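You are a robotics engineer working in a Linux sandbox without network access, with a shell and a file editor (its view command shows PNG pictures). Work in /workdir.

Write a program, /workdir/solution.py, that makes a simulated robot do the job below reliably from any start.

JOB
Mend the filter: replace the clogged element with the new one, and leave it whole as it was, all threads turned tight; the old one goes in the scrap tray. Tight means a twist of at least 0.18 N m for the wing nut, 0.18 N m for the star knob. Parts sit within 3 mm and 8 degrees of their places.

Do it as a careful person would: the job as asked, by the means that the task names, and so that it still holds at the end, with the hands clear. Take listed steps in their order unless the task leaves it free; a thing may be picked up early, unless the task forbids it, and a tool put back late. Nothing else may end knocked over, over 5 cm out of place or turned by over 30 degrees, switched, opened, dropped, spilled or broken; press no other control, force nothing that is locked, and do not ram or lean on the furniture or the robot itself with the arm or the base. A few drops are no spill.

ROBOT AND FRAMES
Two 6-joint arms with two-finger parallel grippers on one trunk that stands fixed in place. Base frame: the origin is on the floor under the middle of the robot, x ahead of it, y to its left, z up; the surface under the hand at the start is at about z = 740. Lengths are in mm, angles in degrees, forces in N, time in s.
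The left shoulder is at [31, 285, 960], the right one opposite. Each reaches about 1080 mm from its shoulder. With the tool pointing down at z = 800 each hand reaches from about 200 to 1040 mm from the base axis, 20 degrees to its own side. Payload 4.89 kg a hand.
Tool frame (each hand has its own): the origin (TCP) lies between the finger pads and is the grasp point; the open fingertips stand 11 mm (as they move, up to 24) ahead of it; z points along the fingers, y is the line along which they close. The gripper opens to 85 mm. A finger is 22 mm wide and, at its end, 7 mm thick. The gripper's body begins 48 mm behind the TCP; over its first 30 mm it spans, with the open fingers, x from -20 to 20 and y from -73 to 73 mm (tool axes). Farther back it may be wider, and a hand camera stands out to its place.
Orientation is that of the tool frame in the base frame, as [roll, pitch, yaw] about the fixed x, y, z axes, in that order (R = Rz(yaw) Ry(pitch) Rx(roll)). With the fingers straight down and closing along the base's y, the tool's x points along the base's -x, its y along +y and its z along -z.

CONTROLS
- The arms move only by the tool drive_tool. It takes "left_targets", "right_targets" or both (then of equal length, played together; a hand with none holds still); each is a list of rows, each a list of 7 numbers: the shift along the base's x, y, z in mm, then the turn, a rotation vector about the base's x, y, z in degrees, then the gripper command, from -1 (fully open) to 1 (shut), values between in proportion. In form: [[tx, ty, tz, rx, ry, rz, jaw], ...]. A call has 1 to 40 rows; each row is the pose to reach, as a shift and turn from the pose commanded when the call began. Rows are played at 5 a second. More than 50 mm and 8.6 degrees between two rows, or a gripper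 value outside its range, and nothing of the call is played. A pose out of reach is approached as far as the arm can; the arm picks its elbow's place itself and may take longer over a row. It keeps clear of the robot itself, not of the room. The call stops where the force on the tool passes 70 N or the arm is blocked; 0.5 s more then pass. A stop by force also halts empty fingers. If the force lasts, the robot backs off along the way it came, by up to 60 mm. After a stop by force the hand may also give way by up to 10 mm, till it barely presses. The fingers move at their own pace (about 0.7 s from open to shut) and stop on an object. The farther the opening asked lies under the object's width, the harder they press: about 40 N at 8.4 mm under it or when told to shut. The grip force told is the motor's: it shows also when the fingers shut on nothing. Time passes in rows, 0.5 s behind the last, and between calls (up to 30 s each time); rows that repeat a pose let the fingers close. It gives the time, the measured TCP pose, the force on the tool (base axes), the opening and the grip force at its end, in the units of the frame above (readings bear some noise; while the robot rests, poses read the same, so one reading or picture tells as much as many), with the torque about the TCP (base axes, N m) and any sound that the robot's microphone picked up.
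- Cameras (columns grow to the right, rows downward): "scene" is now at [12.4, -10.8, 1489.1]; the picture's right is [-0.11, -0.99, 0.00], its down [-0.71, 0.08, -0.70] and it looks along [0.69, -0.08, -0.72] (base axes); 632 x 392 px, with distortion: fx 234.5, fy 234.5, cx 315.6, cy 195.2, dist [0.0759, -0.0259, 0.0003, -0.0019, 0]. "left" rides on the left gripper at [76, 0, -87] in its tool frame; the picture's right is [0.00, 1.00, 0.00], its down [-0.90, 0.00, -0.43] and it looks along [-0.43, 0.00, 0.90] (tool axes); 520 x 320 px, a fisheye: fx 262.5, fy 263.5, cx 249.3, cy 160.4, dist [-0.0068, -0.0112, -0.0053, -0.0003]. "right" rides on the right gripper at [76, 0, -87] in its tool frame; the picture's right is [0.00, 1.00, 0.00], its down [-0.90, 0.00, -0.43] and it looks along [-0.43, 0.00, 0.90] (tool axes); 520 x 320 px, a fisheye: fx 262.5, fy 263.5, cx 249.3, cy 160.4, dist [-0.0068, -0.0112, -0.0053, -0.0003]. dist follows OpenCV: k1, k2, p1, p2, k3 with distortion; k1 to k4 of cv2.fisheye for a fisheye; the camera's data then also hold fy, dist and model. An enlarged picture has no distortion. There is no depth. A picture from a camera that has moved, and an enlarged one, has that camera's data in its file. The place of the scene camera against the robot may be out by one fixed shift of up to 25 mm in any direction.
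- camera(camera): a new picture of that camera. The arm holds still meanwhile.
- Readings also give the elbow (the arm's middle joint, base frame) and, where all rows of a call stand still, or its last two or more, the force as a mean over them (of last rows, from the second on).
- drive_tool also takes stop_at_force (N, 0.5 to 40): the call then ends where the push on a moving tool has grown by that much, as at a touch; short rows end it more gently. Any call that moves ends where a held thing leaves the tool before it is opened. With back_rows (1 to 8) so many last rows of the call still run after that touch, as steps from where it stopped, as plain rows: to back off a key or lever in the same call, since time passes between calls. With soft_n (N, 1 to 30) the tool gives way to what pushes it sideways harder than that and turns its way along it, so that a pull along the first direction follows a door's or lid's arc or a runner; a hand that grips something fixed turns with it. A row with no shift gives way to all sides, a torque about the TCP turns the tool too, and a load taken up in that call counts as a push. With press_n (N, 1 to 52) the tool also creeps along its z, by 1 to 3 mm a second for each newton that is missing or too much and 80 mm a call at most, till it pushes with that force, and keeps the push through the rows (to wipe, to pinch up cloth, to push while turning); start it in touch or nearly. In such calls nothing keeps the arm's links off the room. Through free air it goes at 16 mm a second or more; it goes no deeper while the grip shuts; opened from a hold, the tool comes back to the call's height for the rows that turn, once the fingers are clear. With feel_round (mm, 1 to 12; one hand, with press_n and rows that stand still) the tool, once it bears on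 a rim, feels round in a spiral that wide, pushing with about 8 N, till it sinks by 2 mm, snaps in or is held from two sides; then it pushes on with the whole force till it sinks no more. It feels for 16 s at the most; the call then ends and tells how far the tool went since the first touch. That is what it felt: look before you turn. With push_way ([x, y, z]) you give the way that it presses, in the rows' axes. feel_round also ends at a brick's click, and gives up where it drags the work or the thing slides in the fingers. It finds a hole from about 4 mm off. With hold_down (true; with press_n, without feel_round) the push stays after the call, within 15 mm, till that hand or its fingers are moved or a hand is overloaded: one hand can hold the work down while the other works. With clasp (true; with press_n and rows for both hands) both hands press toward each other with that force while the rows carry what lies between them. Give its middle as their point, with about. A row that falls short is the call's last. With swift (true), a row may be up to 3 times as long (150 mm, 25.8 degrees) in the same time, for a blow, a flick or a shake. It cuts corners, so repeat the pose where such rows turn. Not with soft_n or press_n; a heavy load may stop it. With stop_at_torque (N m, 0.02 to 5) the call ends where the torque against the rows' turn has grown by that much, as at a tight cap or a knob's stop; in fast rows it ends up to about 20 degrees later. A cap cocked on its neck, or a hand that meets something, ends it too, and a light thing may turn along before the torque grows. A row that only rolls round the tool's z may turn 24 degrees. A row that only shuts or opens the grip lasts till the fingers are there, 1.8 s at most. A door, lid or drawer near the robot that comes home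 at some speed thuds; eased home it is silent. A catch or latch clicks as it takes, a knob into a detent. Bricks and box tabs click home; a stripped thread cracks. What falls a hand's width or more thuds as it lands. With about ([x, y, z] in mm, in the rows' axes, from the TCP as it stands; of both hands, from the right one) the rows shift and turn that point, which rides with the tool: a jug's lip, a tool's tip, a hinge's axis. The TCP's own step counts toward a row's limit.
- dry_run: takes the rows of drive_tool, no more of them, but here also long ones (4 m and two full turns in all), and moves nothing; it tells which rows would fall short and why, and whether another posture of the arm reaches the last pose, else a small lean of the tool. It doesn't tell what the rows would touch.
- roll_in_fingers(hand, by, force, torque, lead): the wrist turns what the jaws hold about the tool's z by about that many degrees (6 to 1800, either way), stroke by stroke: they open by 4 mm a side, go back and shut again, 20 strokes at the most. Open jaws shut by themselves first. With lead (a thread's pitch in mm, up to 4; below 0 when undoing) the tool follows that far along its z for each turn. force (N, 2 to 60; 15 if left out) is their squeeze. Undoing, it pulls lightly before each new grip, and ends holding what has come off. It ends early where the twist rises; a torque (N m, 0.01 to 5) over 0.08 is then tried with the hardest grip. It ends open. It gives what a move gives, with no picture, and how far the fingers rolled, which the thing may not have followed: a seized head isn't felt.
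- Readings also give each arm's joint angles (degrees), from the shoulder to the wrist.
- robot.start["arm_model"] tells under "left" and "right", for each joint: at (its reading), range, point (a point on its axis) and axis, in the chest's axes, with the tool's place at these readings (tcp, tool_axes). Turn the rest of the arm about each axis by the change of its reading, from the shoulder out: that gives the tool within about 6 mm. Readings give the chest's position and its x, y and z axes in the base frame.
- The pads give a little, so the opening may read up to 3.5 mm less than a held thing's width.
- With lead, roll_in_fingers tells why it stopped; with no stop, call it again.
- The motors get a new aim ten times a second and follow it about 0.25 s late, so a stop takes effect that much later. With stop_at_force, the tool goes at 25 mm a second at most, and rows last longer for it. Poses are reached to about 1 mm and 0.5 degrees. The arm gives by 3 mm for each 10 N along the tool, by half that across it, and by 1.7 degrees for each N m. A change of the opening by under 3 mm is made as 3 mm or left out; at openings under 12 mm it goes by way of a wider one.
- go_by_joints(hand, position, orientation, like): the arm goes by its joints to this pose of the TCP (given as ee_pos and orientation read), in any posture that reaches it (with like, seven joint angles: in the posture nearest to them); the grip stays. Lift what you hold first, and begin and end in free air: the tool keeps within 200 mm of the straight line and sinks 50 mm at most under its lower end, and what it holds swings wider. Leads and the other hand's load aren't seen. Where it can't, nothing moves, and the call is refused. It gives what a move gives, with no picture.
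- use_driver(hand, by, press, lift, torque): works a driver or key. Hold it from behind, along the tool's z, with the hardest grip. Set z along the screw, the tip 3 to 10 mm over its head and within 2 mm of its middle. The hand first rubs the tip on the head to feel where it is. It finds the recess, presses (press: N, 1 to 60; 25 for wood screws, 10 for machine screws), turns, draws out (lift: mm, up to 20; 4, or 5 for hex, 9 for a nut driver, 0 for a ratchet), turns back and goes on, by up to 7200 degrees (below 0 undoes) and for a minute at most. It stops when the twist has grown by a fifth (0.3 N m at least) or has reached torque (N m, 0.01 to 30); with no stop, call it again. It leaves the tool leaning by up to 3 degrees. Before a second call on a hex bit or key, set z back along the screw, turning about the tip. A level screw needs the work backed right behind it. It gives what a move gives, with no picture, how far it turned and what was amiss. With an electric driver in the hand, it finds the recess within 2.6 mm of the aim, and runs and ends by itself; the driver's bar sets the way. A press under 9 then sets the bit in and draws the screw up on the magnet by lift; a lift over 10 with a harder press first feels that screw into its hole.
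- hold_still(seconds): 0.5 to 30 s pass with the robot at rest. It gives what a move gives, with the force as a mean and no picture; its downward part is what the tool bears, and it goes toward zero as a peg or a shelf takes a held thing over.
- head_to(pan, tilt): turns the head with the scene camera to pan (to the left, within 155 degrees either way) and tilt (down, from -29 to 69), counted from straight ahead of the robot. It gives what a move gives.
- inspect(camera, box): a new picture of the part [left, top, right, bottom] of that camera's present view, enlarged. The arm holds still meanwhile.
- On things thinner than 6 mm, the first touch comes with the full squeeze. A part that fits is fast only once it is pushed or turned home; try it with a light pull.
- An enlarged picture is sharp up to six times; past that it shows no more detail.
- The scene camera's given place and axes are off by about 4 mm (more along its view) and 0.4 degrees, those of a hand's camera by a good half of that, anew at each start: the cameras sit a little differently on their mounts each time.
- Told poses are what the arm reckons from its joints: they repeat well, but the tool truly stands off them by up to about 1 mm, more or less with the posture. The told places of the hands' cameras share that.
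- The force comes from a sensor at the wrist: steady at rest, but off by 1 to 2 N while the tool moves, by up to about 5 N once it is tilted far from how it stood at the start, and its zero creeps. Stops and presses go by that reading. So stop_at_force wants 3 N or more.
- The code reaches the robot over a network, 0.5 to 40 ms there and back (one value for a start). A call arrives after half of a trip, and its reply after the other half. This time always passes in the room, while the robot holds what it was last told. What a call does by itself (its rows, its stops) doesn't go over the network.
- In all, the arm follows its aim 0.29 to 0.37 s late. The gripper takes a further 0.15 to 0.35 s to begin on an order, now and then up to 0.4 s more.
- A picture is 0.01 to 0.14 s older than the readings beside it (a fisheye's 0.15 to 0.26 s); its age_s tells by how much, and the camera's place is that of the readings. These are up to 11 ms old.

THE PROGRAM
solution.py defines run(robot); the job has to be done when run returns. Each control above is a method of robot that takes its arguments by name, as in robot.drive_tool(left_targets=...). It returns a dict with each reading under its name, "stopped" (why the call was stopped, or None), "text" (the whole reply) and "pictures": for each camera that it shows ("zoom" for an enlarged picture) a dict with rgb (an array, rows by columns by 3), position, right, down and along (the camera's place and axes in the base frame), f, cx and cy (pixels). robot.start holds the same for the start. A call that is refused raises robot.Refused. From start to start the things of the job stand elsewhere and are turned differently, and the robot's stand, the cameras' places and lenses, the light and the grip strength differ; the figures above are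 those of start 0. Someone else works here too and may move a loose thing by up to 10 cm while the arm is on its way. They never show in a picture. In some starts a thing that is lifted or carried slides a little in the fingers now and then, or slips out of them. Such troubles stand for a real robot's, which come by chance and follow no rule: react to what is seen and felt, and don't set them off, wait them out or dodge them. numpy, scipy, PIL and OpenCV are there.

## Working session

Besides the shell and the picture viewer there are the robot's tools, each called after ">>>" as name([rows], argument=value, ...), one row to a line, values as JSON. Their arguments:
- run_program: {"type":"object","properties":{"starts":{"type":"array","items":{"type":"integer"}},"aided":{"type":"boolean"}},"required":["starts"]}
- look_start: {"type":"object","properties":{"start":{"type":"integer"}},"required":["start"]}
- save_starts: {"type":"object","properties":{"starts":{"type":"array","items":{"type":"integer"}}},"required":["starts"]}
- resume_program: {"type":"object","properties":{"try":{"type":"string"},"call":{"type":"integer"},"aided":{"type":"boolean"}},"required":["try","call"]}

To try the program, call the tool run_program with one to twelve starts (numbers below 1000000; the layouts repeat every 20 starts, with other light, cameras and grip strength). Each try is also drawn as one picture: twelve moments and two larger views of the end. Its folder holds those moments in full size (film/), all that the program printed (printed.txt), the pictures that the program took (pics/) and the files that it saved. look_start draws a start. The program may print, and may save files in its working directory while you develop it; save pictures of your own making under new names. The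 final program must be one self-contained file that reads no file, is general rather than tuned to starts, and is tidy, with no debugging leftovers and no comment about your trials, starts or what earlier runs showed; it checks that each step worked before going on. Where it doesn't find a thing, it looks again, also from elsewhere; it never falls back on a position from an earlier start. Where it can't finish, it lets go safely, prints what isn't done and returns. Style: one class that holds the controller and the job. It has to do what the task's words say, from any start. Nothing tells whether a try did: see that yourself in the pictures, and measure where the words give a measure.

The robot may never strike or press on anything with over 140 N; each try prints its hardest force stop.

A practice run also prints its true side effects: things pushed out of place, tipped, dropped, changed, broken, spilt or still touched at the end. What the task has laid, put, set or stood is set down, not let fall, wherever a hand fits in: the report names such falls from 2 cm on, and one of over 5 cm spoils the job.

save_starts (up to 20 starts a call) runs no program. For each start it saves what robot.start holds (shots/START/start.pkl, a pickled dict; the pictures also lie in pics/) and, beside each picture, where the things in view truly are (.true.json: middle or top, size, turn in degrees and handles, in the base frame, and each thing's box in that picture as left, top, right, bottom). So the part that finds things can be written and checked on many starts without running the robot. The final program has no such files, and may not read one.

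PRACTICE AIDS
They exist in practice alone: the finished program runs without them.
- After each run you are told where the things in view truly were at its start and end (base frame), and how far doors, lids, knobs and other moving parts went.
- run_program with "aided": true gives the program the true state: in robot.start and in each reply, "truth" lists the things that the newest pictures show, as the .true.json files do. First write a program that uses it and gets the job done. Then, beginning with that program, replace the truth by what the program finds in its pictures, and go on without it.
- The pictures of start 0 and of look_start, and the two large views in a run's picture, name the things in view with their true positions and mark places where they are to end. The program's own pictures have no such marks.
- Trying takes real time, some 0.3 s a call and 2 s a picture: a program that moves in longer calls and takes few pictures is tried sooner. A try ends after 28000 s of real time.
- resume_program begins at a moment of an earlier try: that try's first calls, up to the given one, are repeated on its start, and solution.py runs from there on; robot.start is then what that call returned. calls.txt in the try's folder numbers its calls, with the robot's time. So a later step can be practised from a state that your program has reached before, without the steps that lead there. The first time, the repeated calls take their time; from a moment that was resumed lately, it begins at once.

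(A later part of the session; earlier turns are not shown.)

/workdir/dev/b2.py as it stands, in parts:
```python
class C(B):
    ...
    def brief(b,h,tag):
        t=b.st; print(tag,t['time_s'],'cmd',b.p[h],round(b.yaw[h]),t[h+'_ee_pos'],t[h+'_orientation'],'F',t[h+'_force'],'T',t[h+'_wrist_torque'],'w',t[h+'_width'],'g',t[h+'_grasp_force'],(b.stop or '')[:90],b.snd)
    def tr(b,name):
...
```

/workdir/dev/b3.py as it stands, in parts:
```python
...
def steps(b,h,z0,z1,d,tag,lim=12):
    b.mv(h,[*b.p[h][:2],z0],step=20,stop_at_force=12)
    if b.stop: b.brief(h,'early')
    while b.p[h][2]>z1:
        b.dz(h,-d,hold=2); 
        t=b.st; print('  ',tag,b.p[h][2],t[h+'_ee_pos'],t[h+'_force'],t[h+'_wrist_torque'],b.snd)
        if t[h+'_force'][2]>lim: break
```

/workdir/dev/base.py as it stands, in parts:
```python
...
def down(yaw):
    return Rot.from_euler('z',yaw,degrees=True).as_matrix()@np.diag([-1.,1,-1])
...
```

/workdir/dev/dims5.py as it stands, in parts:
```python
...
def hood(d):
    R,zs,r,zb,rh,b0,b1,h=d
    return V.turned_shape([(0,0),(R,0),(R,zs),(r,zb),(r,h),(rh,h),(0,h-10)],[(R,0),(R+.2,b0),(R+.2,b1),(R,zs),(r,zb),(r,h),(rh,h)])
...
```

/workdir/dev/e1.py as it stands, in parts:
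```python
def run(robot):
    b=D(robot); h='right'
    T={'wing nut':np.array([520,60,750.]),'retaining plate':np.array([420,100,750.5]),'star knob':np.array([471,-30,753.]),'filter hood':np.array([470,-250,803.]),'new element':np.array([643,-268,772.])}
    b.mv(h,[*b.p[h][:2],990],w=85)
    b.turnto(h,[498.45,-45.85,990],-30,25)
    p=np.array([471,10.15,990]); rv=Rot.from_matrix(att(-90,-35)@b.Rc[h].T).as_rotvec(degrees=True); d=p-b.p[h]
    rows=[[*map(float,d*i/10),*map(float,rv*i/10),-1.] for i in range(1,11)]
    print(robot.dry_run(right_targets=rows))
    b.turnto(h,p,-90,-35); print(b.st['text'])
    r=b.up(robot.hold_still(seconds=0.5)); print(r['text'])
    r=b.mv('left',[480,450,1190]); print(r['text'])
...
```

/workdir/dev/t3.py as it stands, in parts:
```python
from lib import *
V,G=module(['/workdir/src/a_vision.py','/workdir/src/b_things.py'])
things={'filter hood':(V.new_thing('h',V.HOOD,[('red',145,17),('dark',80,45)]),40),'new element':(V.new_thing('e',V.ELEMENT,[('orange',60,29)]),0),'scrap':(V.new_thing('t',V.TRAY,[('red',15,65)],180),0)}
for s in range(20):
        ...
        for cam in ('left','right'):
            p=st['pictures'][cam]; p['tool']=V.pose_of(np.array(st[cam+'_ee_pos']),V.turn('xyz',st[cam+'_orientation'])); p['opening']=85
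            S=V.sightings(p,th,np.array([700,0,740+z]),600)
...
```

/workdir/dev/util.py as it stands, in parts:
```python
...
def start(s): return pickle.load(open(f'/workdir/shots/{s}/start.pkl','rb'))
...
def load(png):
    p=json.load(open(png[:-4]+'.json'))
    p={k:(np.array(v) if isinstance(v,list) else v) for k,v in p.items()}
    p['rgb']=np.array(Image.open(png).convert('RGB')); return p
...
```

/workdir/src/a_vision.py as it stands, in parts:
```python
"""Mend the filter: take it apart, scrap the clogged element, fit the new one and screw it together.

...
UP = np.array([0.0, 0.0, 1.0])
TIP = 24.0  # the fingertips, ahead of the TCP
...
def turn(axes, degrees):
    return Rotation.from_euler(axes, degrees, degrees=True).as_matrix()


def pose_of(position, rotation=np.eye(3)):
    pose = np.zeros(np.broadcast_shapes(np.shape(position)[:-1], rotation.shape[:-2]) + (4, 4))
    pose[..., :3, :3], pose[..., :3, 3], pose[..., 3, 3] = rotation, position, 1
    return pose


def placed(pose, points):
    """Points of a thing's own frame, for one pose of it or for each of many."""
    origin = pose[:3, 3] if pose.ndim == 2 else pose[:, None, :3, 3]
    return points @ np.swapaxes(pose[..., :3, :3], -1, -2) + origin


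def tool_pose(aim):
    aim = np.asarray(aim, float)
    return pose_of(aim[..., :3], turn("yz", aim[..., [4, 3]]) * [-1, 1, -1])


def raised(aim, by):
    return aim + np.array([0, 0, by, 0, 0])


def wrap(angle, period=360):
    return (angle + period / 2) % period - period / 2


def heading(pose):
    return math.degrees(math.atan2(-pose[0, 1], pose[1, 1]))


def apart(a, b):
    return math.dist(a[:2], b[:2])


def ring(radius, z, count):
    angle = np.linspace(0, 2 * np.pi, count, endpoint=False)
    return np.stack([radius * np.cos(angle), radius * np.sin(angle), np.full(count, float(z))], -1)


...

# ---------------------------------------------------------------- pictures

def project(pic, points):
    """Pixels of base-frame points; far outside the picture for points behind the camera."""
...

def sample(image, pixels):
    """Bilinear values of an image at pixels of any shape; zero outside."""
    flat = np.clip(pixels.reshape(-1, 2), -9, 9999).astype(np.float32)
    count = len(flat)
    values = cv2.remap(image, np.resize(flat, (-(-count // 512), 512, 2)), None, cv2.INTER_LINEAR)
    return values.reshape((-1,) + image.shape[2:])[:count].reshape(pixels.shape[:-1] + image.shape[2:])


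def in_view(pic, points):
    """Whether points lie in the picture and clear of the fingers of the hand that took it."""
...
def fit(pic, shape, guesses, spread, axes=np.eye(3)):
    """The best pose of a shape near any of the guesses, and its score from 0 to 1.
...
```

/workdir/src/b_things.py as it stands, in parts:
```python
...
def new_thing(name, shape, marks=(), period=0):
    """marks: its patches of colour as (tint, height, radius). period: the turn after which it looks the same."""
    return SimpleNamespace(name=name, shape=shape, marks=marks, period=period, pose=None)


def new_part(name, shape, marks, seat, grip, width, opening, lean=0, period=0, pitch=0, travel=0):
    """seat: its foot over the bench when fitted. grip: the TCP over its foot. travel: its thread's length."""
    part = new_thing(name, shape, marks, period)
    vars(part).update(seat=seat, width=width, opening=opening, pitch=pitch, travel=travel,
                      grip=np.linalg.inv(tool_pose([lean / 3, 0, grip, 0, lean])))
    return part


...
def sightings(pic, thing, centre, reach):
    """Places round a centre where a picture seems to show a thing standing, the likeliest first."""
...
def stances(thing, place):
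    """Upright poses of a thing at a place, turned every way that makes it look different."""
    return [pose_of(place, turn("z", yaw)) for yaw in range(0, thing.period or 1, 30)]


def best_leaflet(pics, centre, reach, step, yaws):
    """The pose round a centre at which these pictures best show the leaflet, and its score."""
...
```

```bash
cd /workdir && python3 - <<'E'
s=open('src/a_vision.py').read()
s=s.replace('''def raised(aim, by):
    return aim + np.array([0, 0, by, 0, 0])
''','''def aim_with(aim, z=None, yaw=None):
    return np.array([aim[0], aim[1], aim[2] if z is None else z, aim[3] if yaw is None else yaw, aim[4]])


def aim_for(grip, place, yaw):
    """The aim at which a part stands upright on a place, if grip is its pose in the tool frame."""
    aim = np.array([0, 0, 0, yaw, math.degrees(math.atan2(grip[0, 2], -grip[2, 2]))])
    aim[:3] = place - placed(tool_pose(aim), grip[:3, 3])
    return aim


def steps_between(a, b, shift=45.0, swing=7.5):
    count = math.ceil(max(1, math.dist(a[:3], b[:3]) / shift, math.dist(a[3:], b[3:]) / swing))
    return a + np.outer(np.arange(1, count + 1) / count, b - a)
''')
s=s.replace('''def sample(image, pixels):''','''def moved(pic, change):
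    """A picture whose camera's place is changed by a rigid motion."""
    axes = {name: change[:3, :3] @ pic[name] for name in ("right", "down", "along")}
    return dict(pic, position=placed(change, pic["position"]), **axes)


def sample(image, pixels):''')
open('src/a_vision.py','w').write(s)
E
cat > src/c_arms.py <<'E'


# ---------------------------------------------------------------- the arms

OPEN = 85.0
ROLL = 167.0  # how far the wrist is rolled to either side
UPPER_ARM, FOREARM, WRIST, HAND = 425.0, 392.0, 100.0, 242.0
HAND_BALLS = [(0, 0, -70, 28), (0, 0, -100, 42), (0, 0, -145, 46), (0, 0, -195, 48),
              (82, 0, -103, 32), (45, 0, -118, 26), (-50, 0, -120, 28)]


def new_hand(side, start):
    joints = start["arm_model"][side]
    tool = pose_of(start[f"{side}_ee_pos"], turn("xyz", start[f"{side}_orientation"]))
    shoulder = np.add(joints["point"][0], start["chest position"])
    hand = SimpleNamespace(
        side=side, shoulder=shoulder, rest=np.array([480, 1.07 * shoulder[1], 1190, 0, 0]),
        offset=np.subtract(joints["point"][5], joints["point"][0]) @ joints["axis"][1],
        lens=moved(start["pictures"][side], np.linalg.inv(tool)), mount=np.eye(4),
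        sent=tool, opening=OPEN, hover=0.0, load=None, grip=None)
    hand.aim = aim_of(hand, tool)
    return hand


def facing(hand, points):
    """The heading of the arm's plane when its wrist is over these points."""
    x, y = np.moveaxis(points[..., :2] - hand.shoulder[:2], -1, 0)
    return np.degrees(np.arctan2(y, x) - np.arcsin(np.clip(hand.offset / np.hypot(x, y), -1, 1)))


def aim_of(hand, tool):
    ahead = facing(hand, placed(tool, -HAND * UP))
    return np.array([*tool[:3, 3], ahead + wrap(heading(tool) - ahead),
                     math.degrees(math.atan2(tool[2, 0], -tool[2, 2]))])


def arm_balls(hand, aims):
    """Middles and radii of balls that cover the arm, hand and load at each aim; and whether it is in reach."""
    tools = tool_pose(aims)
    knuckle = tools[:, :3, 3] - HAND * tools[:, :3, 2]
    ahead = facing(hand, knuckle)
    sideways = turn("z", ahead[:, None])[:, :, 1]
    outward = np.cross(tools[:, :3, 2], sideways)
    inner = knuckle - WRIST * outward / np.linalg.norm(outward, axis=1, keepdims=True)
    wrist = inner - hand.offset * sideways
    span = np.linalg.norm(wrist - hand.shoulder, axis=1, keepdims=True)
    way = (wrist - hand.shoulder) / span
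    along = (span ** 2 + UPPER_ARM ** 2 - FOREARM ** 2) / (2 * span)
    elbow = hand.shoulder + along * way + np.sqrt(np.maximum(UPPER_ARM ** 2 - along ** 2, 0)) * np.cross(way, sideways)
    links = [(hand.shoulder + hand.offset * sideways, elbow + hand.offset * sideways, 62, 8),
             (elbow, wrist, 48, 9), (wrist, inner, 54, 3), (inner, knuckle, 54, 3)]
    half = (hand.load.width if hand.load else hand.opening) / 2
    balls = HAND_BALLS + [(0, side * y, z, radius) for side in (-1, 1) for y, z, radius in
                          ((half + 4, 12, 12), (half + 7, -8, 13), (half + 12, -30, 20), (half / 2 + 30, -58, 24))]
    if hand.load:
        balls += [(*point, 3) for point in placed(hand.grip, hand.load.shape.cloud)]
    balls = np.array(balls, float)
    middles = np.concatenate([np.linspace(a, b, count, axis=1) for a, b, _, count in links]
                             + [placed(tools, balls[:, :3])], 1)
    radii = np.concatenate([[radius] * count for _, _, radius, count in links] + [balls[:, 3]])
    reached = (span[:, 0] > 260) & (span[:, 0] < UPPER_ARM + FOREARM - 12) & (abs(aims[:, 3] - ahead) < ROLL + 5)
    return middles, radii, reached


def routes(start, goal):
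    """Ways from one aim to another that go up, across and down, the shortest first."""
    ways = []
    for z in max(start[2], goal[2]) + np.arange(0, 300, 30):
        up, over = aim_with(start, z), aim_with(goal, z)
        ways.append([start, up, over, goal])
        ways += [[start, up, (up + over) / 2 + [*by, 0, 0], over, goal]
                 for radius in (120, 240) for by in ring(radius, 0, 6)]
    return sorted(ways, key=lambda way: np.linalg.norm(np.diff(way, axis=0)[:, :3], axis=1).sum())
E
cat > src/d_job.py <<'E'


# ---------------------------------------------------------------- the job

SEEN = 0.4  # the least score of a fit that is believed
MARGIN = 35.0  # kept between a travelling arm and all else
TIGHT = 0.32  # N m
ATTEMPTS = 7


class FilterMender:
    """Works the two arms to change the filter's element."""

    def __init__(self, robot):
        self.robot = robot
        self.readings = dict(robot.start)
        self.hands = [new_hand(side, robot.start) for side in ("left", "right")]
        self.main = None  # the hand that does the fine work on the stud
        self.views = [dict(robot.start["pictures"]["scene"])]
        self.fresh = {}  # each hand's wide view since the last move
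        self.axis = np.array([700.0, 0.0, 740.0])  # the stud's foot on the bench; a guess until it is found
        self.knob = new_part("star knob", KNOB, [("red", 18, 17)], seat=166, grip=31, width=32.5, opening=54,
                             period=60, pitch=1.0, travel=6.5)
        self.hood = new_part("hood", HOOD, [("dark", 80, 45)], seat=40, grip=135, width=34, opening=58)
        self.nut = new_part("wing nut", NUT, [("yellow", 10, 12)], seat=120, grip=25.7, width=16, opening=50,
                            period=180, pitch=1.25, travel=7.2)
        self.plate = new_part("retaining plate", PLATE, [], seat=99, grip=35, width=22, opening=48)
        self.old = new_part("clogged element", ELEMENT, [("dark", 40, 29)], seat=40, grip=63, width=58, opening=80,
                            lean=25)
        self.new = new_part("new element", ELEMENT, [("orange", 45, 29)], seat=40, grip=63, width=58, opening=80,
                            lean=25)
        self.tray = new_thing("scrap tray", TRAY, [("red", 15, 65)], period=180)
        self.housing = new_thing("housing", HOUSING)
        self.leaflet = new_thing("leaflet", LEAFLET)
        self.parts = [self.knob, self.hood, self.nut, self.plate, self.old, self.new]
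        self.things = self.parts + [self.tray, self.housing, self.leaflet]

    # ------------------------------------------------------------ driving

    def reading(self, hand, name):
        return np.array(self.readings[f"{hand.side}_{name}"], float)

    def tool(self, hand):
        return pose_of(self.reading(hand, "ee_pos"), turn("xyz", self.reading(hand, "orientation")))

    def play(self, hand, aims, openings=None, **guard):
        """Drives a hand through aims in one call; gives whether the guard ended it."""
        poses = tool_pose(aims)
        openings = np.broadcast_to(hand.opening if openings is None else openings, len(aims))
        turns = Rotation.from_matrix(poses[:, :3, :3] @ hand.sent[:3, :3].T).as_rotvec(degrees=True)
        turns[:, 2] = np.unwrap(turns[:, 2], period=360)
        rows = np.column_stack([poses[:, :3, 3] - hand.sent[:3, 3], turns, 1 - 2 * openings / OPEN])
        reply = self.robot.drive_tool(**{f"{hand.side}_targets": rows.tolist()}, **guard)
        self.readings.update(reply)
        self.fresh = {}
        hand.aim, hand.sent, hand.opening = np.array(aims[-1]), poses[-1], openings[-1]
        stop = reply["stopped"] or ("the arm fell short" if "out of reach" in reply["text"] else None)
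        if stop is None:
            return False
        reached = aim_of(hand, self.tool(hand))
        if guard and "asked" in stop:
            hand.aim = aim_with(hand.aim, reached[2], reached[3])
            hand.sent = tool_pose(hand.aim)
            return True
        hand.aim, hand.sent = reached, self.tool(hand)
        raise RuntimeError(stop)

    def move(self, hand, corners):
        """Goes through free air by way of these aims, and comes to rest at the last."""
        aims = np.concatenate([[*steps_between(a, b), b] for a, b in zip([hand.aim, *corners], corners)
                               if not np.allclose(a, b)] + [[corners[-1]]])
        for chunk in np.array_split(aims, math.ceil(len(aims) / 22)):
            self.play(hand, chunk)
        hand.sent = self.tool(hand)

    def set_fingers(self, hand, opening):
        self.play(hand, [hand.aim] * 2, [hand.opening, opening])

    def lower(self, hand, z, step, force=5):
        """Goes straight down to z at the most; gives whether it touched something on the way."""
        aims = steps_between(hand.aim, aim_with(hand.aim, z), step)
        return any(self.play(hand, chunk, stop_at_force=force)
                   for chunk in np.array_split(aims, math.ceil(len(aims) / 40)))

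    def touch_down(self, hand, z, beyond):
        """Goes down to meet something at z; a touch well above that is tried again more firmly."""
        touched = self.lower(hand, z - beyond, 3.5)
        if touched and hand.aim[2] > z + 2.5:
            touched = self.lower(hand, z - beyond, 3.5, force=12)
        return touched

    def rise(self, hand):
        """Goes straight back up to the height from which the hand came down."""
        if hand.aim[2] < hand.hover - 1:
            self.play(hand, [*steps_between(hand.aim, aim_with(hand.aim, hand.hover), 15)]
                      + [aim_with(hand.aim, hand.hover)] * 2)

    # ------------------------------------------------------------ planning

    def gauge(self, hand, ignored=()):
        """A function that tells for aims how far the arm and its load stay off all else; very low out of reach."""
        names = [thing.name for thing in (*ignored, hand.load) if thing]
        things = cKDTree(np.concatenate([np.zeros((1, 3))] + [
            placed(thing.pose, thing.shape.cloud) for thing in self.things
            if thing.pose is not None and thing.name not in names]))
        other = self.other(hand)
        arm = cKDTree(arm_balls(other, other.aim[None])[0][0])

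        def room(aims):
            middles, radii, reached = arm_balls(hand, np.array(aims))
            gaps = np.minimum(things.query(middles, distance_upper_bound=200)[0], arm.query(middles)[0] - 70)
            return np.where(reached, (gaps - radii).min(1), -1000)

        return room

    def other(self, hand):
        return self.hands[hand is self.hands[0]]

    def travel(self, hand, goal):
        """Takes a hand to an aim along a clear way, with the other hand out of it."""
        other = self.other(hand)
        if goal is not hand.rest and not np.allclose(other.aim, other.rest):
            self.travel(other, other.rest)
        room = self.gauge(hand)
        at_start, at_goal = room([hand.aim, goal])
        best, best_spare = None, -np.inf
        for way in routes(hand.aim, goal):
            aims = np.concatenate([steps_between(a, b, 15, 8) for a, b in zip(way, way[1:])])
            gone = np.cumsum(np.linalg.norm(np.diff(aims[:, :3], axis=0, prepend=[hand.aim[:3]]), axis=1))
            wanted = np.minimum(MARGIN, np.minimum(at_start + 0.3 * gone, at_goal + 0.3 * (gone[-1] - gone)) - 2)
            gaps = room(aims)
            spare = (gaps - wanted).min()
            if spare > best_spare and gaps.min() > min(at_start - 3, 3):
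                best, best_spare = way, spare
            if best_spare >= 0:
                break
        if best is None or at_goal < 0:
            raise RuntimeError(f"the {hand.side} hand has no clear way")
        self.move(hand, best[1:])
        hand.hover = goal[2]

    def on_stud(self, place):
        return apart(place, self.axis) < 15

    def hover_over(self, aim, place):
        """An aim raised so far that the hand, and a part it holds, are clear of what stands at a place."""
        return aim_with(aim, aim[2] + max(70, self.on_stud(place) * (self.axis[2] + STUD + 15 - place[2])))

    def best_aim(self, hand, part, pose, grip, step):
        """The aim that holds a part at a pose, turned by steps to leave room if need be; and that room."""
        place = pose[:3, 3]
        ignored = [part] + [thing for thing in self.things if thing.pose is not None
                            and thing is not self.leaflet and apart(thing.pose[:3, 3], place) < 15]
        room = self.gauge(hand, ignored)
        unturned = wrap(heading(pose) - heading(tool_pose(aim_for(grip, place, 0)) @ grip), part.period or 360)
        turns = step * np.arange(-(360 // step), 360 // step + 1)
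        aims = np.array([aim_for(grip, place, unturned + by) for by in turns])
        hovers = np.array([self.hover_over(aim, place) for aim in aims])
        rooms = np.min([room(aims), room((aims + hovers) / 2), room(hovers), room(hovers + [0, 0, 30, 0, 0])], 0)
        best = np.argmax(np.minimum(rooms, 50) - 0.05 * abs(turns))
        return aims[best], rooms[best]

    def room_at(self, hand, part, place):
        return self.best_aim(hand, part, pose_of(place), part.grip, 30)[1]

    def free_place(self, part, hands):
        """An open place on the bench near the filter, where these hands can set a part down and take it."""
        others = np.concatenate([placed(thing.pose, thing.shape.cloud) for thing in self.things
                                 if thing.pose is not None and thing is not part])
        places = self.axis + np.concatenate([ring(radius, 0, 36) for radius in (170, 200, 230)])
        gaps = cKDTree(others[:, :2]).query(places[:, :2])[0] - part.shape.radius
        stretch = np.mean([abs(np.linalg.norm(places - hand.shoulder, axis=1) - 650) for hand in hands], 0)
        merit = np.minimum(gaps, 80) - 0.15 * np.linalg.norm(places - self.axis, axis=1) - 0.05 * stretch
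        for i in np.argsort(-merit):
            if gaps[i] > 25 and all(self.room_at(hand, part, places[i]) > 20 for hand in hands):
                return places[i]
        raise RuntimeError(f"there is no room to set the {part.name} down")

    # ------------------------------------------------------------ looking

    def picture(self, hand, point=None, size=0):
        """A picture of a hand's camera; enlarged round a point, if one is given."""
        tool = self.tool(hand)
        if point is None:
            pic = self.robot.camera(camera=hand.side)["pictures"][hand.side]
        else:
            point = placed(np.linalg.inv(tool), point)
            half = np.clip(hand.lens["f"] * size / math.dist(point, hand.lens["position"]), 40, 150)
            middle = np.clip(project(hand.lens, point), half, np.array(hand.lens["rgb"].shape[1::-1]) - half)
            box = np.concatenate([middle - half, middle + half]).astype(int).tolist()
            pic = self.robot.inspect(camera=hand.side, box=box)["pictures"]["zoom"]
        pic = moved(pic, tool @ hand.mount @ np.linalg.inv(tool))
        return dict(pic, tool=tool, opening=self.reading(hand, "width"))

    def view(self, hand):
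        if hand.side not in self.fresh:
            self.fresh[hand.side] = self.picture(hand)
            self.views.append(self.fresh[hand.side])
        return self.fresh[hand.side]

    def match(self, hand, thing, guesses, spread):
        """The pose of a thing near the guesses, as a hand's camera shows it; None if it isn't there."""
        shape = thing.shape
        pic = self.picture(hand, placed(guesses[0], shape.middle), shape.size + spread[0])
        pose, score = fit(pic, shape, guesses, [*spread, 18 if thing.period else 0])
        return pose if score > SEEN else None

    def viewpoints(self, centre):
        """Yields the hands where they are, then one that has gone to each of many places round a centre."""
        yield from self.hands
        z = self.axis[2] + (420 if self.leaflet.pose is None else 330)
        for by in [(0, 0, 0), *ring(170, 0, 4), *ring(340, 0, 6)]:
            aim = np.array([*(centre + by)[:2], z, 0, 0])
            for hand in sorted(self.hands, key=lambda hand: apart(hand.shoulder, aim)):
                if not hand.load and aim[0] > 350 and self.gauge(hand)([aim])[0] > MARGIN:
                    hand.opening = OPEN
                    self.travel(hand, aim)
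                    yield hand
                    break

    def search(self, thing, centre, height=0):
        """Finds a thing that stands on the bench, or at a height over it."""
        thing.pose = None
        taken = [(other.pose[:3, 3], 0.7 * other.shape.radius) for other in self.things if other.pose is not None
                 and other is not self.leaflet and other.shape.radius > 0.9 * thing.shape.radius]
        for hand in self.viewpoints(centre):
            view = self.view(hand)
            places = [place for place in sightings(view, thing, self.axis + UP * height, 600)
                      if place[0] > 300 and in_view(view, place + UP * thing.shape.height)
                      and all(apart(place, middle) > radius for middle, radius in taken)]
            for place in places[:2]:
                thing.pose = self.match(hand, thing, stances(thing, place), [25, 25, 0, 0, 0])
                if thing.pose is not None:
                    return
        raise RuntimeError(f"the {thing.name} is not to be seen")

    def examine(self, hand, part):
        """Measures a part anew from close over its place."""
        place = part.pose[:3, 3]
        guesses = stances(part, place) if part.period else [part.pose]
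        spread = [4, 4, 9, 0, 0] if self.on_stud(place) else [14, 14, 0, 0, 0]
        pose = self.match(hand, part, guesses, spread)
        if pose is None:
            part.pose, part.last_seen = None, place
            raise RuntimeError(f"the {part.name} is not where it was")
        part.pose = pose

    def check_grip(self, hand):
        """Measures how the load lies in the fingers, in which it may have slid or tipped."""
        part, tool = hand.load, self.tool(hand)
        if not self.holds(hand, part):
            raise RuntimeError(f"the {part.name} has left the hand")
        shape, twist = part.shape, 14 if part.period else 0
        pic = self.picture(hand, placed(tool @ hand.grip, shape.middle), shape.size + 12)
        guesses = [tool @ hand.grip @ pose_of([0, 0, 0], turn("z", by)) for by in {0, -1.5 * twist, 1.5 * twist}]
        level, level_score = fit(pic, shape, guesses, [10, 1, 10, 0, 0, twist], tool[:3, :3])
        tipped, tipped_score = fit(pic, shape, [level, tool @ hand.grip], [8, 1, 8, 0, 15, twist], tool[:3, :3])
        pose, score = (tipped, tipped_score) if tipped_score > 1.06 * level_score else (level, level_score)
        if score > SEEN:
            hand.grip = np.linalg.inv(tool) @ pose
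        return score > SEEN

    # ------------------------------------------------------------ getting ready

    def place_filter(self, axis):
        self.axis = np.array(axis)
        self.housing.pose = pose_of(axis)
        for part in self.parts:
            if part is not self.new:
                part.pose = pose_of(self.axis + UP * part.seat)

    def survey(self):
        """Finds the filter, the leaflet that stands in the arms' way, the new element and the tray."""
        whole = new_thing("filter", HOOD, [("red", 145, 17), ("dark", 80, 45)])
        self.search(whole, self.axis, self.hood.seat)
        self.place_filter(whole.pose[:3, 3] - UP * self.hood.seat)
        for hand in itertools.islice(self.viewpoints(self.axis), 1, 5):
            self.view(hand)
            pose, _ = best_leaflet(self.views, self.axis, 600, 15, np.arange(-180, 180, 7.5))
            pose, score = best_leaflet(self.views, pose[:3, 3], 24, 4, heading(pose) + np.arange(-8, 9))
            if score > 0.3:
                self.leaflet.pose = pose
                break
        self.search(self.new, self.axis)
        self.search(self.tray, self.axis)
        work = [(self.knob, self.knob.pose), (self.hood, self.hood.pose), (self.new, self.new.pose)]
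        self.main = max(self.hands, key=lambda hand: sum(
            self.room_at(hand, part, pose[:3, 3]) > 0 for part, pose in work)
            - apart(hand.shoulder, self.new.pose[:3, 3]) / 2000)

    def calibrate(self):
        """Feels the knob's height and views it from all round, to learn where the stud and the camera are."""
        hand, knob = self.main, self.knob
        top = self.axis + UP * (knob.seat + KNOB.height)
        hand.opening, hand.mount = OPEN, np.eye(4)
        self.travel(hand, np.array([*top + 80 * UP, facing(hand, top), 0]))
        pose = self.match(hand, knob, stances(knob, top - UP * KNOB.height), [20, 20, 0, 0, 0])
        if pose is None:
            raise RuntimeError("the knob is not on the hood")
        top[:2] = pose[:2, 3]
        hand.opening = 0
        self.move(hand, [np.array([*top + 45 * UP, *hand.aim[3:]])])
        if not self.touch_down(hand, top[2] + TIP, 20):
            raise RuntimeError("the knob is not felt")
        top[2] = hand.aim[2] - TIP
        self.rise(hand)
        hand.opening = OPEN
        sights = []
        for height, by in (80, 0), (80, -120), (20, -120), (20, 0), (20, 120), (80, 120):
            self.move(hand, [np.array([*top + height * UP, facing(hand, top) + by, 0])])
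            pose = self.match(hand, knob, stances(knob, top - UP * KNOB.height), [10, 10, 8, 0, 0])
            if pose is not None:
                sights.append((self.tool(hand), placed(np.linalg.inv(self.tool(hand)) @ pose, UP * KNOB.height)))
        if len(sights) < 5:
            raise RuntimeError("the knob is not seen well")

        def mount(x):
            rotation = turn("xyz", x[3:6])
            return pose_of(x[:3] + (np.eye(3) - rotation) @ hand.lens["position"], rotation)

        def misses(x):
            return np.concatenate([(placed(tool @ mount(x), seen) - top - [*x[6:], 0]) / 0.3 for tool, seen in sights]
                                  + [x[:3] / 3, x[3:6] / 0.3])

        x = least_squares(misses, np.zeros(8), loss="soft_l1").x
        hand.mount = mount(x)
        self.place_filter(top + [*x[6:], -knob.seat - KNOB.height])

    # ------------------------------------------------------------ threads

    def roll(self, hand, yaw, swing, **guard):
        aims = steps_between(hand.aim, aim_with(hand.aim, yaw=yaw), swing=swing)
        return self.play(hand, aims, **guard)

    def regrip(self, hand, part, yaw, z):
        """Lets a part on the stud go, rolls the wrist back to a yaw and grips it again at a height."""
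        level = aim_with(hand.aim, z)
        back = steps_between(level, aim_with(level, yaw=yaw), swing=23.5)
        self.play(hand, [level, level, *back, back[-1], back[-1]], [0] + [part.opening] * (len(back) + 2) + [0])
        if not self.holds(hand, part):
            raise RuntimeError(f"the {part.name} is not between the fingers")

    def is_caught(self, hand, z, zero):
        """Whether a thread holds the gripped part down against a light pull from a height."""
        self.play(hand, [aim_with(hand.aim, z + 3.5)] * 4)
        return self.reading(hand, "force")[2] - zero < -3

    def unscrew(self, hand, part, zero):
        end, stroke = facing(hand, hand.aim) + ROLL, 2 * ROLL // part.period * part.period
        z = hand.aim[2]
        highest = z + part.travel
        for _ in range(round((part.travel / part.pitch + 4) * 360 / stroke)):
            z = min(z + part.pitch * (end - hand.aim[3]) / 360, highest)
            self.roll(hand, end, 23.5)
            if not self.is_caught(hand, z, zero):
                if not self.play(hand, steps_between(hand.aim, aim_with(hand.aim, z + 12), 3), stop_at_force=8):
                    return
            self.regrip(hand, part, end - stroke, z)
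        raise RuntimeError(f"the {part.name} does not come off")

    def screw(self, hand, part, zero, slack):
        """Runs a part that rests on its thread down to its seat, and tightens it by small steps."""
        end, stroke = facing(hand, hand.aim) - ROLL, 2 * ROLL // part.period * part.period
        z = hand.aim[2]
        lowest = aim_for(part.grip, self.axis + UP * part.seat, 0)[2]
        caught = seated = False
        for _ in range(round((part.travel / part.pitch + 5) * 360 / stroke)):
            lead = part.pitch * (hand.aim[3] - end) / 360
            if not caught:
                self.play(hand, [aim_with(hand.aim, z - 2)])
            seated = seated or self.roll(hand, end, 9, stop_at_torque=0.1)
            twist = self.reading(hand, "wrist_torque")[2] - slack
            while seated and twist < TIGHT and hand.aim[3] > end + 1:
                step = np.clip((TIGHT - twist) / 0.025, 3, 12)
                self.play(hand, [*steps_between(hand.aim, aim_with(hand.aim, yaw=max(hand.aim[3] - step, end)), swing=6)])
                twist = self.reading(hand, "wrist_torque")[2] - slack
            if twist >= TIGHT:
                return
            seated = twist > 0.07
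            caught = caught or self.is_caught(hand, z, zero)
            z = max(z - caught * lead, lowest)
            self.regrip(hand, part, end + stroke, z)
        raise RuntimeError(f"the {part.name} does not tighten")

    # ------------------------------------------------------------ handling

    def holds(self, hand, part):
        return abs(self.reading(hand, "width") - part.width) < 5 and self.reading(hand, "grasp_force") > 5

    def grasp(self, hand, part):
        """Shuts the fingers on a part where it is seen to be; gives the force and twist read just before."""
        step = part.period or 15
        hand.opening = part.opening
        aim, _ = self.best_aim(hand, part, part.pose, part.grip, step)
        self.travel(hand, self.hover_over(aim, part.pose[:3, 3]))
        self.examine(hand, part)
        aim, room = self.best_aim(hand, part, part.pose, part.grip, step)
        if room < 2:
            raise RuntimeError(f"there is no room to take the {part.name}")
        self.move(hand, [aim_with(aim, hand.aim[2])])
        if self.lower(hand, aim[2], 5) and self.lower(hand, aim[2], 5, force=9) and hand.aim[2] > aim[2] + 3:
            raise RuntimeError(f"the fingers met something on their way to the {part.name}")
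        zero, slack = self.reading(hand, "force")[2], self.reading(hand, "wrist_torque")[2]
        self.set_fingers(hand, 0)
        if not self.holds(hand, part):
            self.set_fingers(hand, part.opening)
            raise RuntimeError(f"the fingers missed the {part.name}")
        return zero, slack

    def take(self, hand, part):
        zero, _ = self.grasp(hand, part)
        grip = np.linalg.inv(self.tool(hand)) @ part.pose
        if part.pitch and self.on_stud(part.pose[:3, 3]):
            self.unscrew(hand, part, zero)
        hand.load, hand.grip = part, grip
        self.rise(hand)

    def put(self, hand, place):
        """Sets the load down upright on a place; lets go only once it is felt and seen to stand there."""
        part = hand.load
        aim, _ = self.best_aim(hand, part, pose_of(place), hand.grip, 15)
        self.travel(hand, self.hover_over(aim, place))
        self.check_grip(hand)
        aim = aim_for(hand.grip, place, aim[3])
        self.move(hand, [self.hover_over(aim, place)])
        hand.hover = hand.aim[2]
        touched = self.touch_down(hand, aim[2], 8)
        self.check_grip(hand)
        pose = self.tool(hand) @ hand.grip
        if not touched or pose[2, 3] > place[2] + 3:
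            raise RuntimeError(f"the {part.name} does not go down on its place")
        part.pose = pose_of([*pose[:2, 3], place[2]], turn("z", heading(pose)))
        hand.load = None
        self.set_fingers(hand, part.opening)
        self.rise(hand)
        self.examine(hand, part)

    def fetch(self, part, hands, place=None):
        """The first of these hands that can take a part to a place, with the part in it."""
        for hand in self.hands:
            if hand.load is part:
                if any(hand is wanted for wanted in hands):
                    return hand
                self.put(hand, self.free_place(part, self.hands))
        if part.pose is None:
            self.search(part, part.last_seen)
        takers = [hand for hand in (self.main, self.other(self.main))
                  if self.room_at(hand, part, part.pose[:3, 3]) > 2]
        if not takers:
            raise RuntimeError(f"no hand can get at the {part.name}")
        self.take(next((hand for hand in takers if any(hand is wanted for wanted in hands)), takers[0]), part)
        return self.fetch(part, hands)

    # ------------------------------------------------------------ the steps

    def remove(self, part):
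        hand = self.fetch(part, [self.main])
        self.put(hand, self.free_place(part, [hand]))

    def scrap(self, part):
        self.search(self.tray, self.axis if self.tray.pose is None else self.tray.pose[:3, 3])
        place = self.tray.pose[:3, 3] + UP * TRAY_FLOOR
        hand = self.fetch(part, [hand for hand in self.hands if self.room_at(hand, part, place) > 2])
        self.put(hand, place)
        self.search(self.tray, place)
        if apart(self.tray.pose[:3, 3], part.pose[:3, 3]) > 55:
            raise RuntimeError(f"the {part.name} is not in the tray")

    def install(self, part):
        hand = self.fetch(part, [self.main])
        seat = self.axis + UP * part.seat
        self.put(hand, seat + UP * part.travel)
        if part.pitch:
            self.screw(hand, part, *self.grasp(hand, part))
            self.set_fingers(hand, part.opening)
            self.rise(hand)
            self.examine(hand, part)
        if math.dist(part.pose[:3, 3], seat) > 2.8:
            raise RuntimeError(f"the {part.name} is not on its seat")

    def recover(self):
        """Brings the hands up clear after a mishap, and takes note of a load that is lost."""
        for hand in self.hands:
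            if hand.load and not self.holds(hand, hand.load):
                part, hand.load = hand.load, None
                under = np.array([*placed(self.tool(hand), hand.grip[:3, 3])[:2], self.axis[2]])
                part.pose = pose_of(self.axis + UP * (part.seat + part.travel) if self.on_stud(under) else under)
            if not hand.load and hand.opening == 0:
                self.set_fingers(hand, min(OPEN, self.reading(hand, "width") + 25))
            self.rise(hand)

    def persist(self, action, *arguments):
        """Tries an action until it works; gives whether it did."""
        for attempt in range(ATTEMPTS):
            try:
                if attempt:
                    self.recover()
                action(*arguments)
                return True
            except (RuntimeError, self.robot.Refused) as trouble:
                print("trouble:", trouble)
        return False

    def withdraw(self):
        """Sets down what is still held, and takes both hands away."""
        self.recover()
        for hand in self.hands:
            if hand.load:
                self.put(hand, self.free_place(hand.load, [hand]))
        for hand in self.hands:
            self.travel(hand, hand.rest)

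    def run(self):
        covers = [self.knob, self.hood, self.nut, self.plate]
        steps = [("find the things", self.survey), ("measure the filter", self.calibrate)]
        steps += [(f"take the {part.name} off", self.remove, part) for part in covers]
        steps += [("put the clogged element in the tray", self.scrap, self.old)]
        steps += [(f"fit the {part.name}", self.install, part) for part in [self.new, *reversed(covers)]]
        while steps and self.persist(*steps[0][1:]):
            print("done:", steps.pop(0)[0])
        if not self.persist(self.withdraw):
            steps.append(("take the hands clear",))
        print("not done: " + "; ".join(step[0] for step in steps) if steps else "The filter is mended.")


def run(robot):
    FilterMender(robot).run()
E
```

```text
(no output)
```

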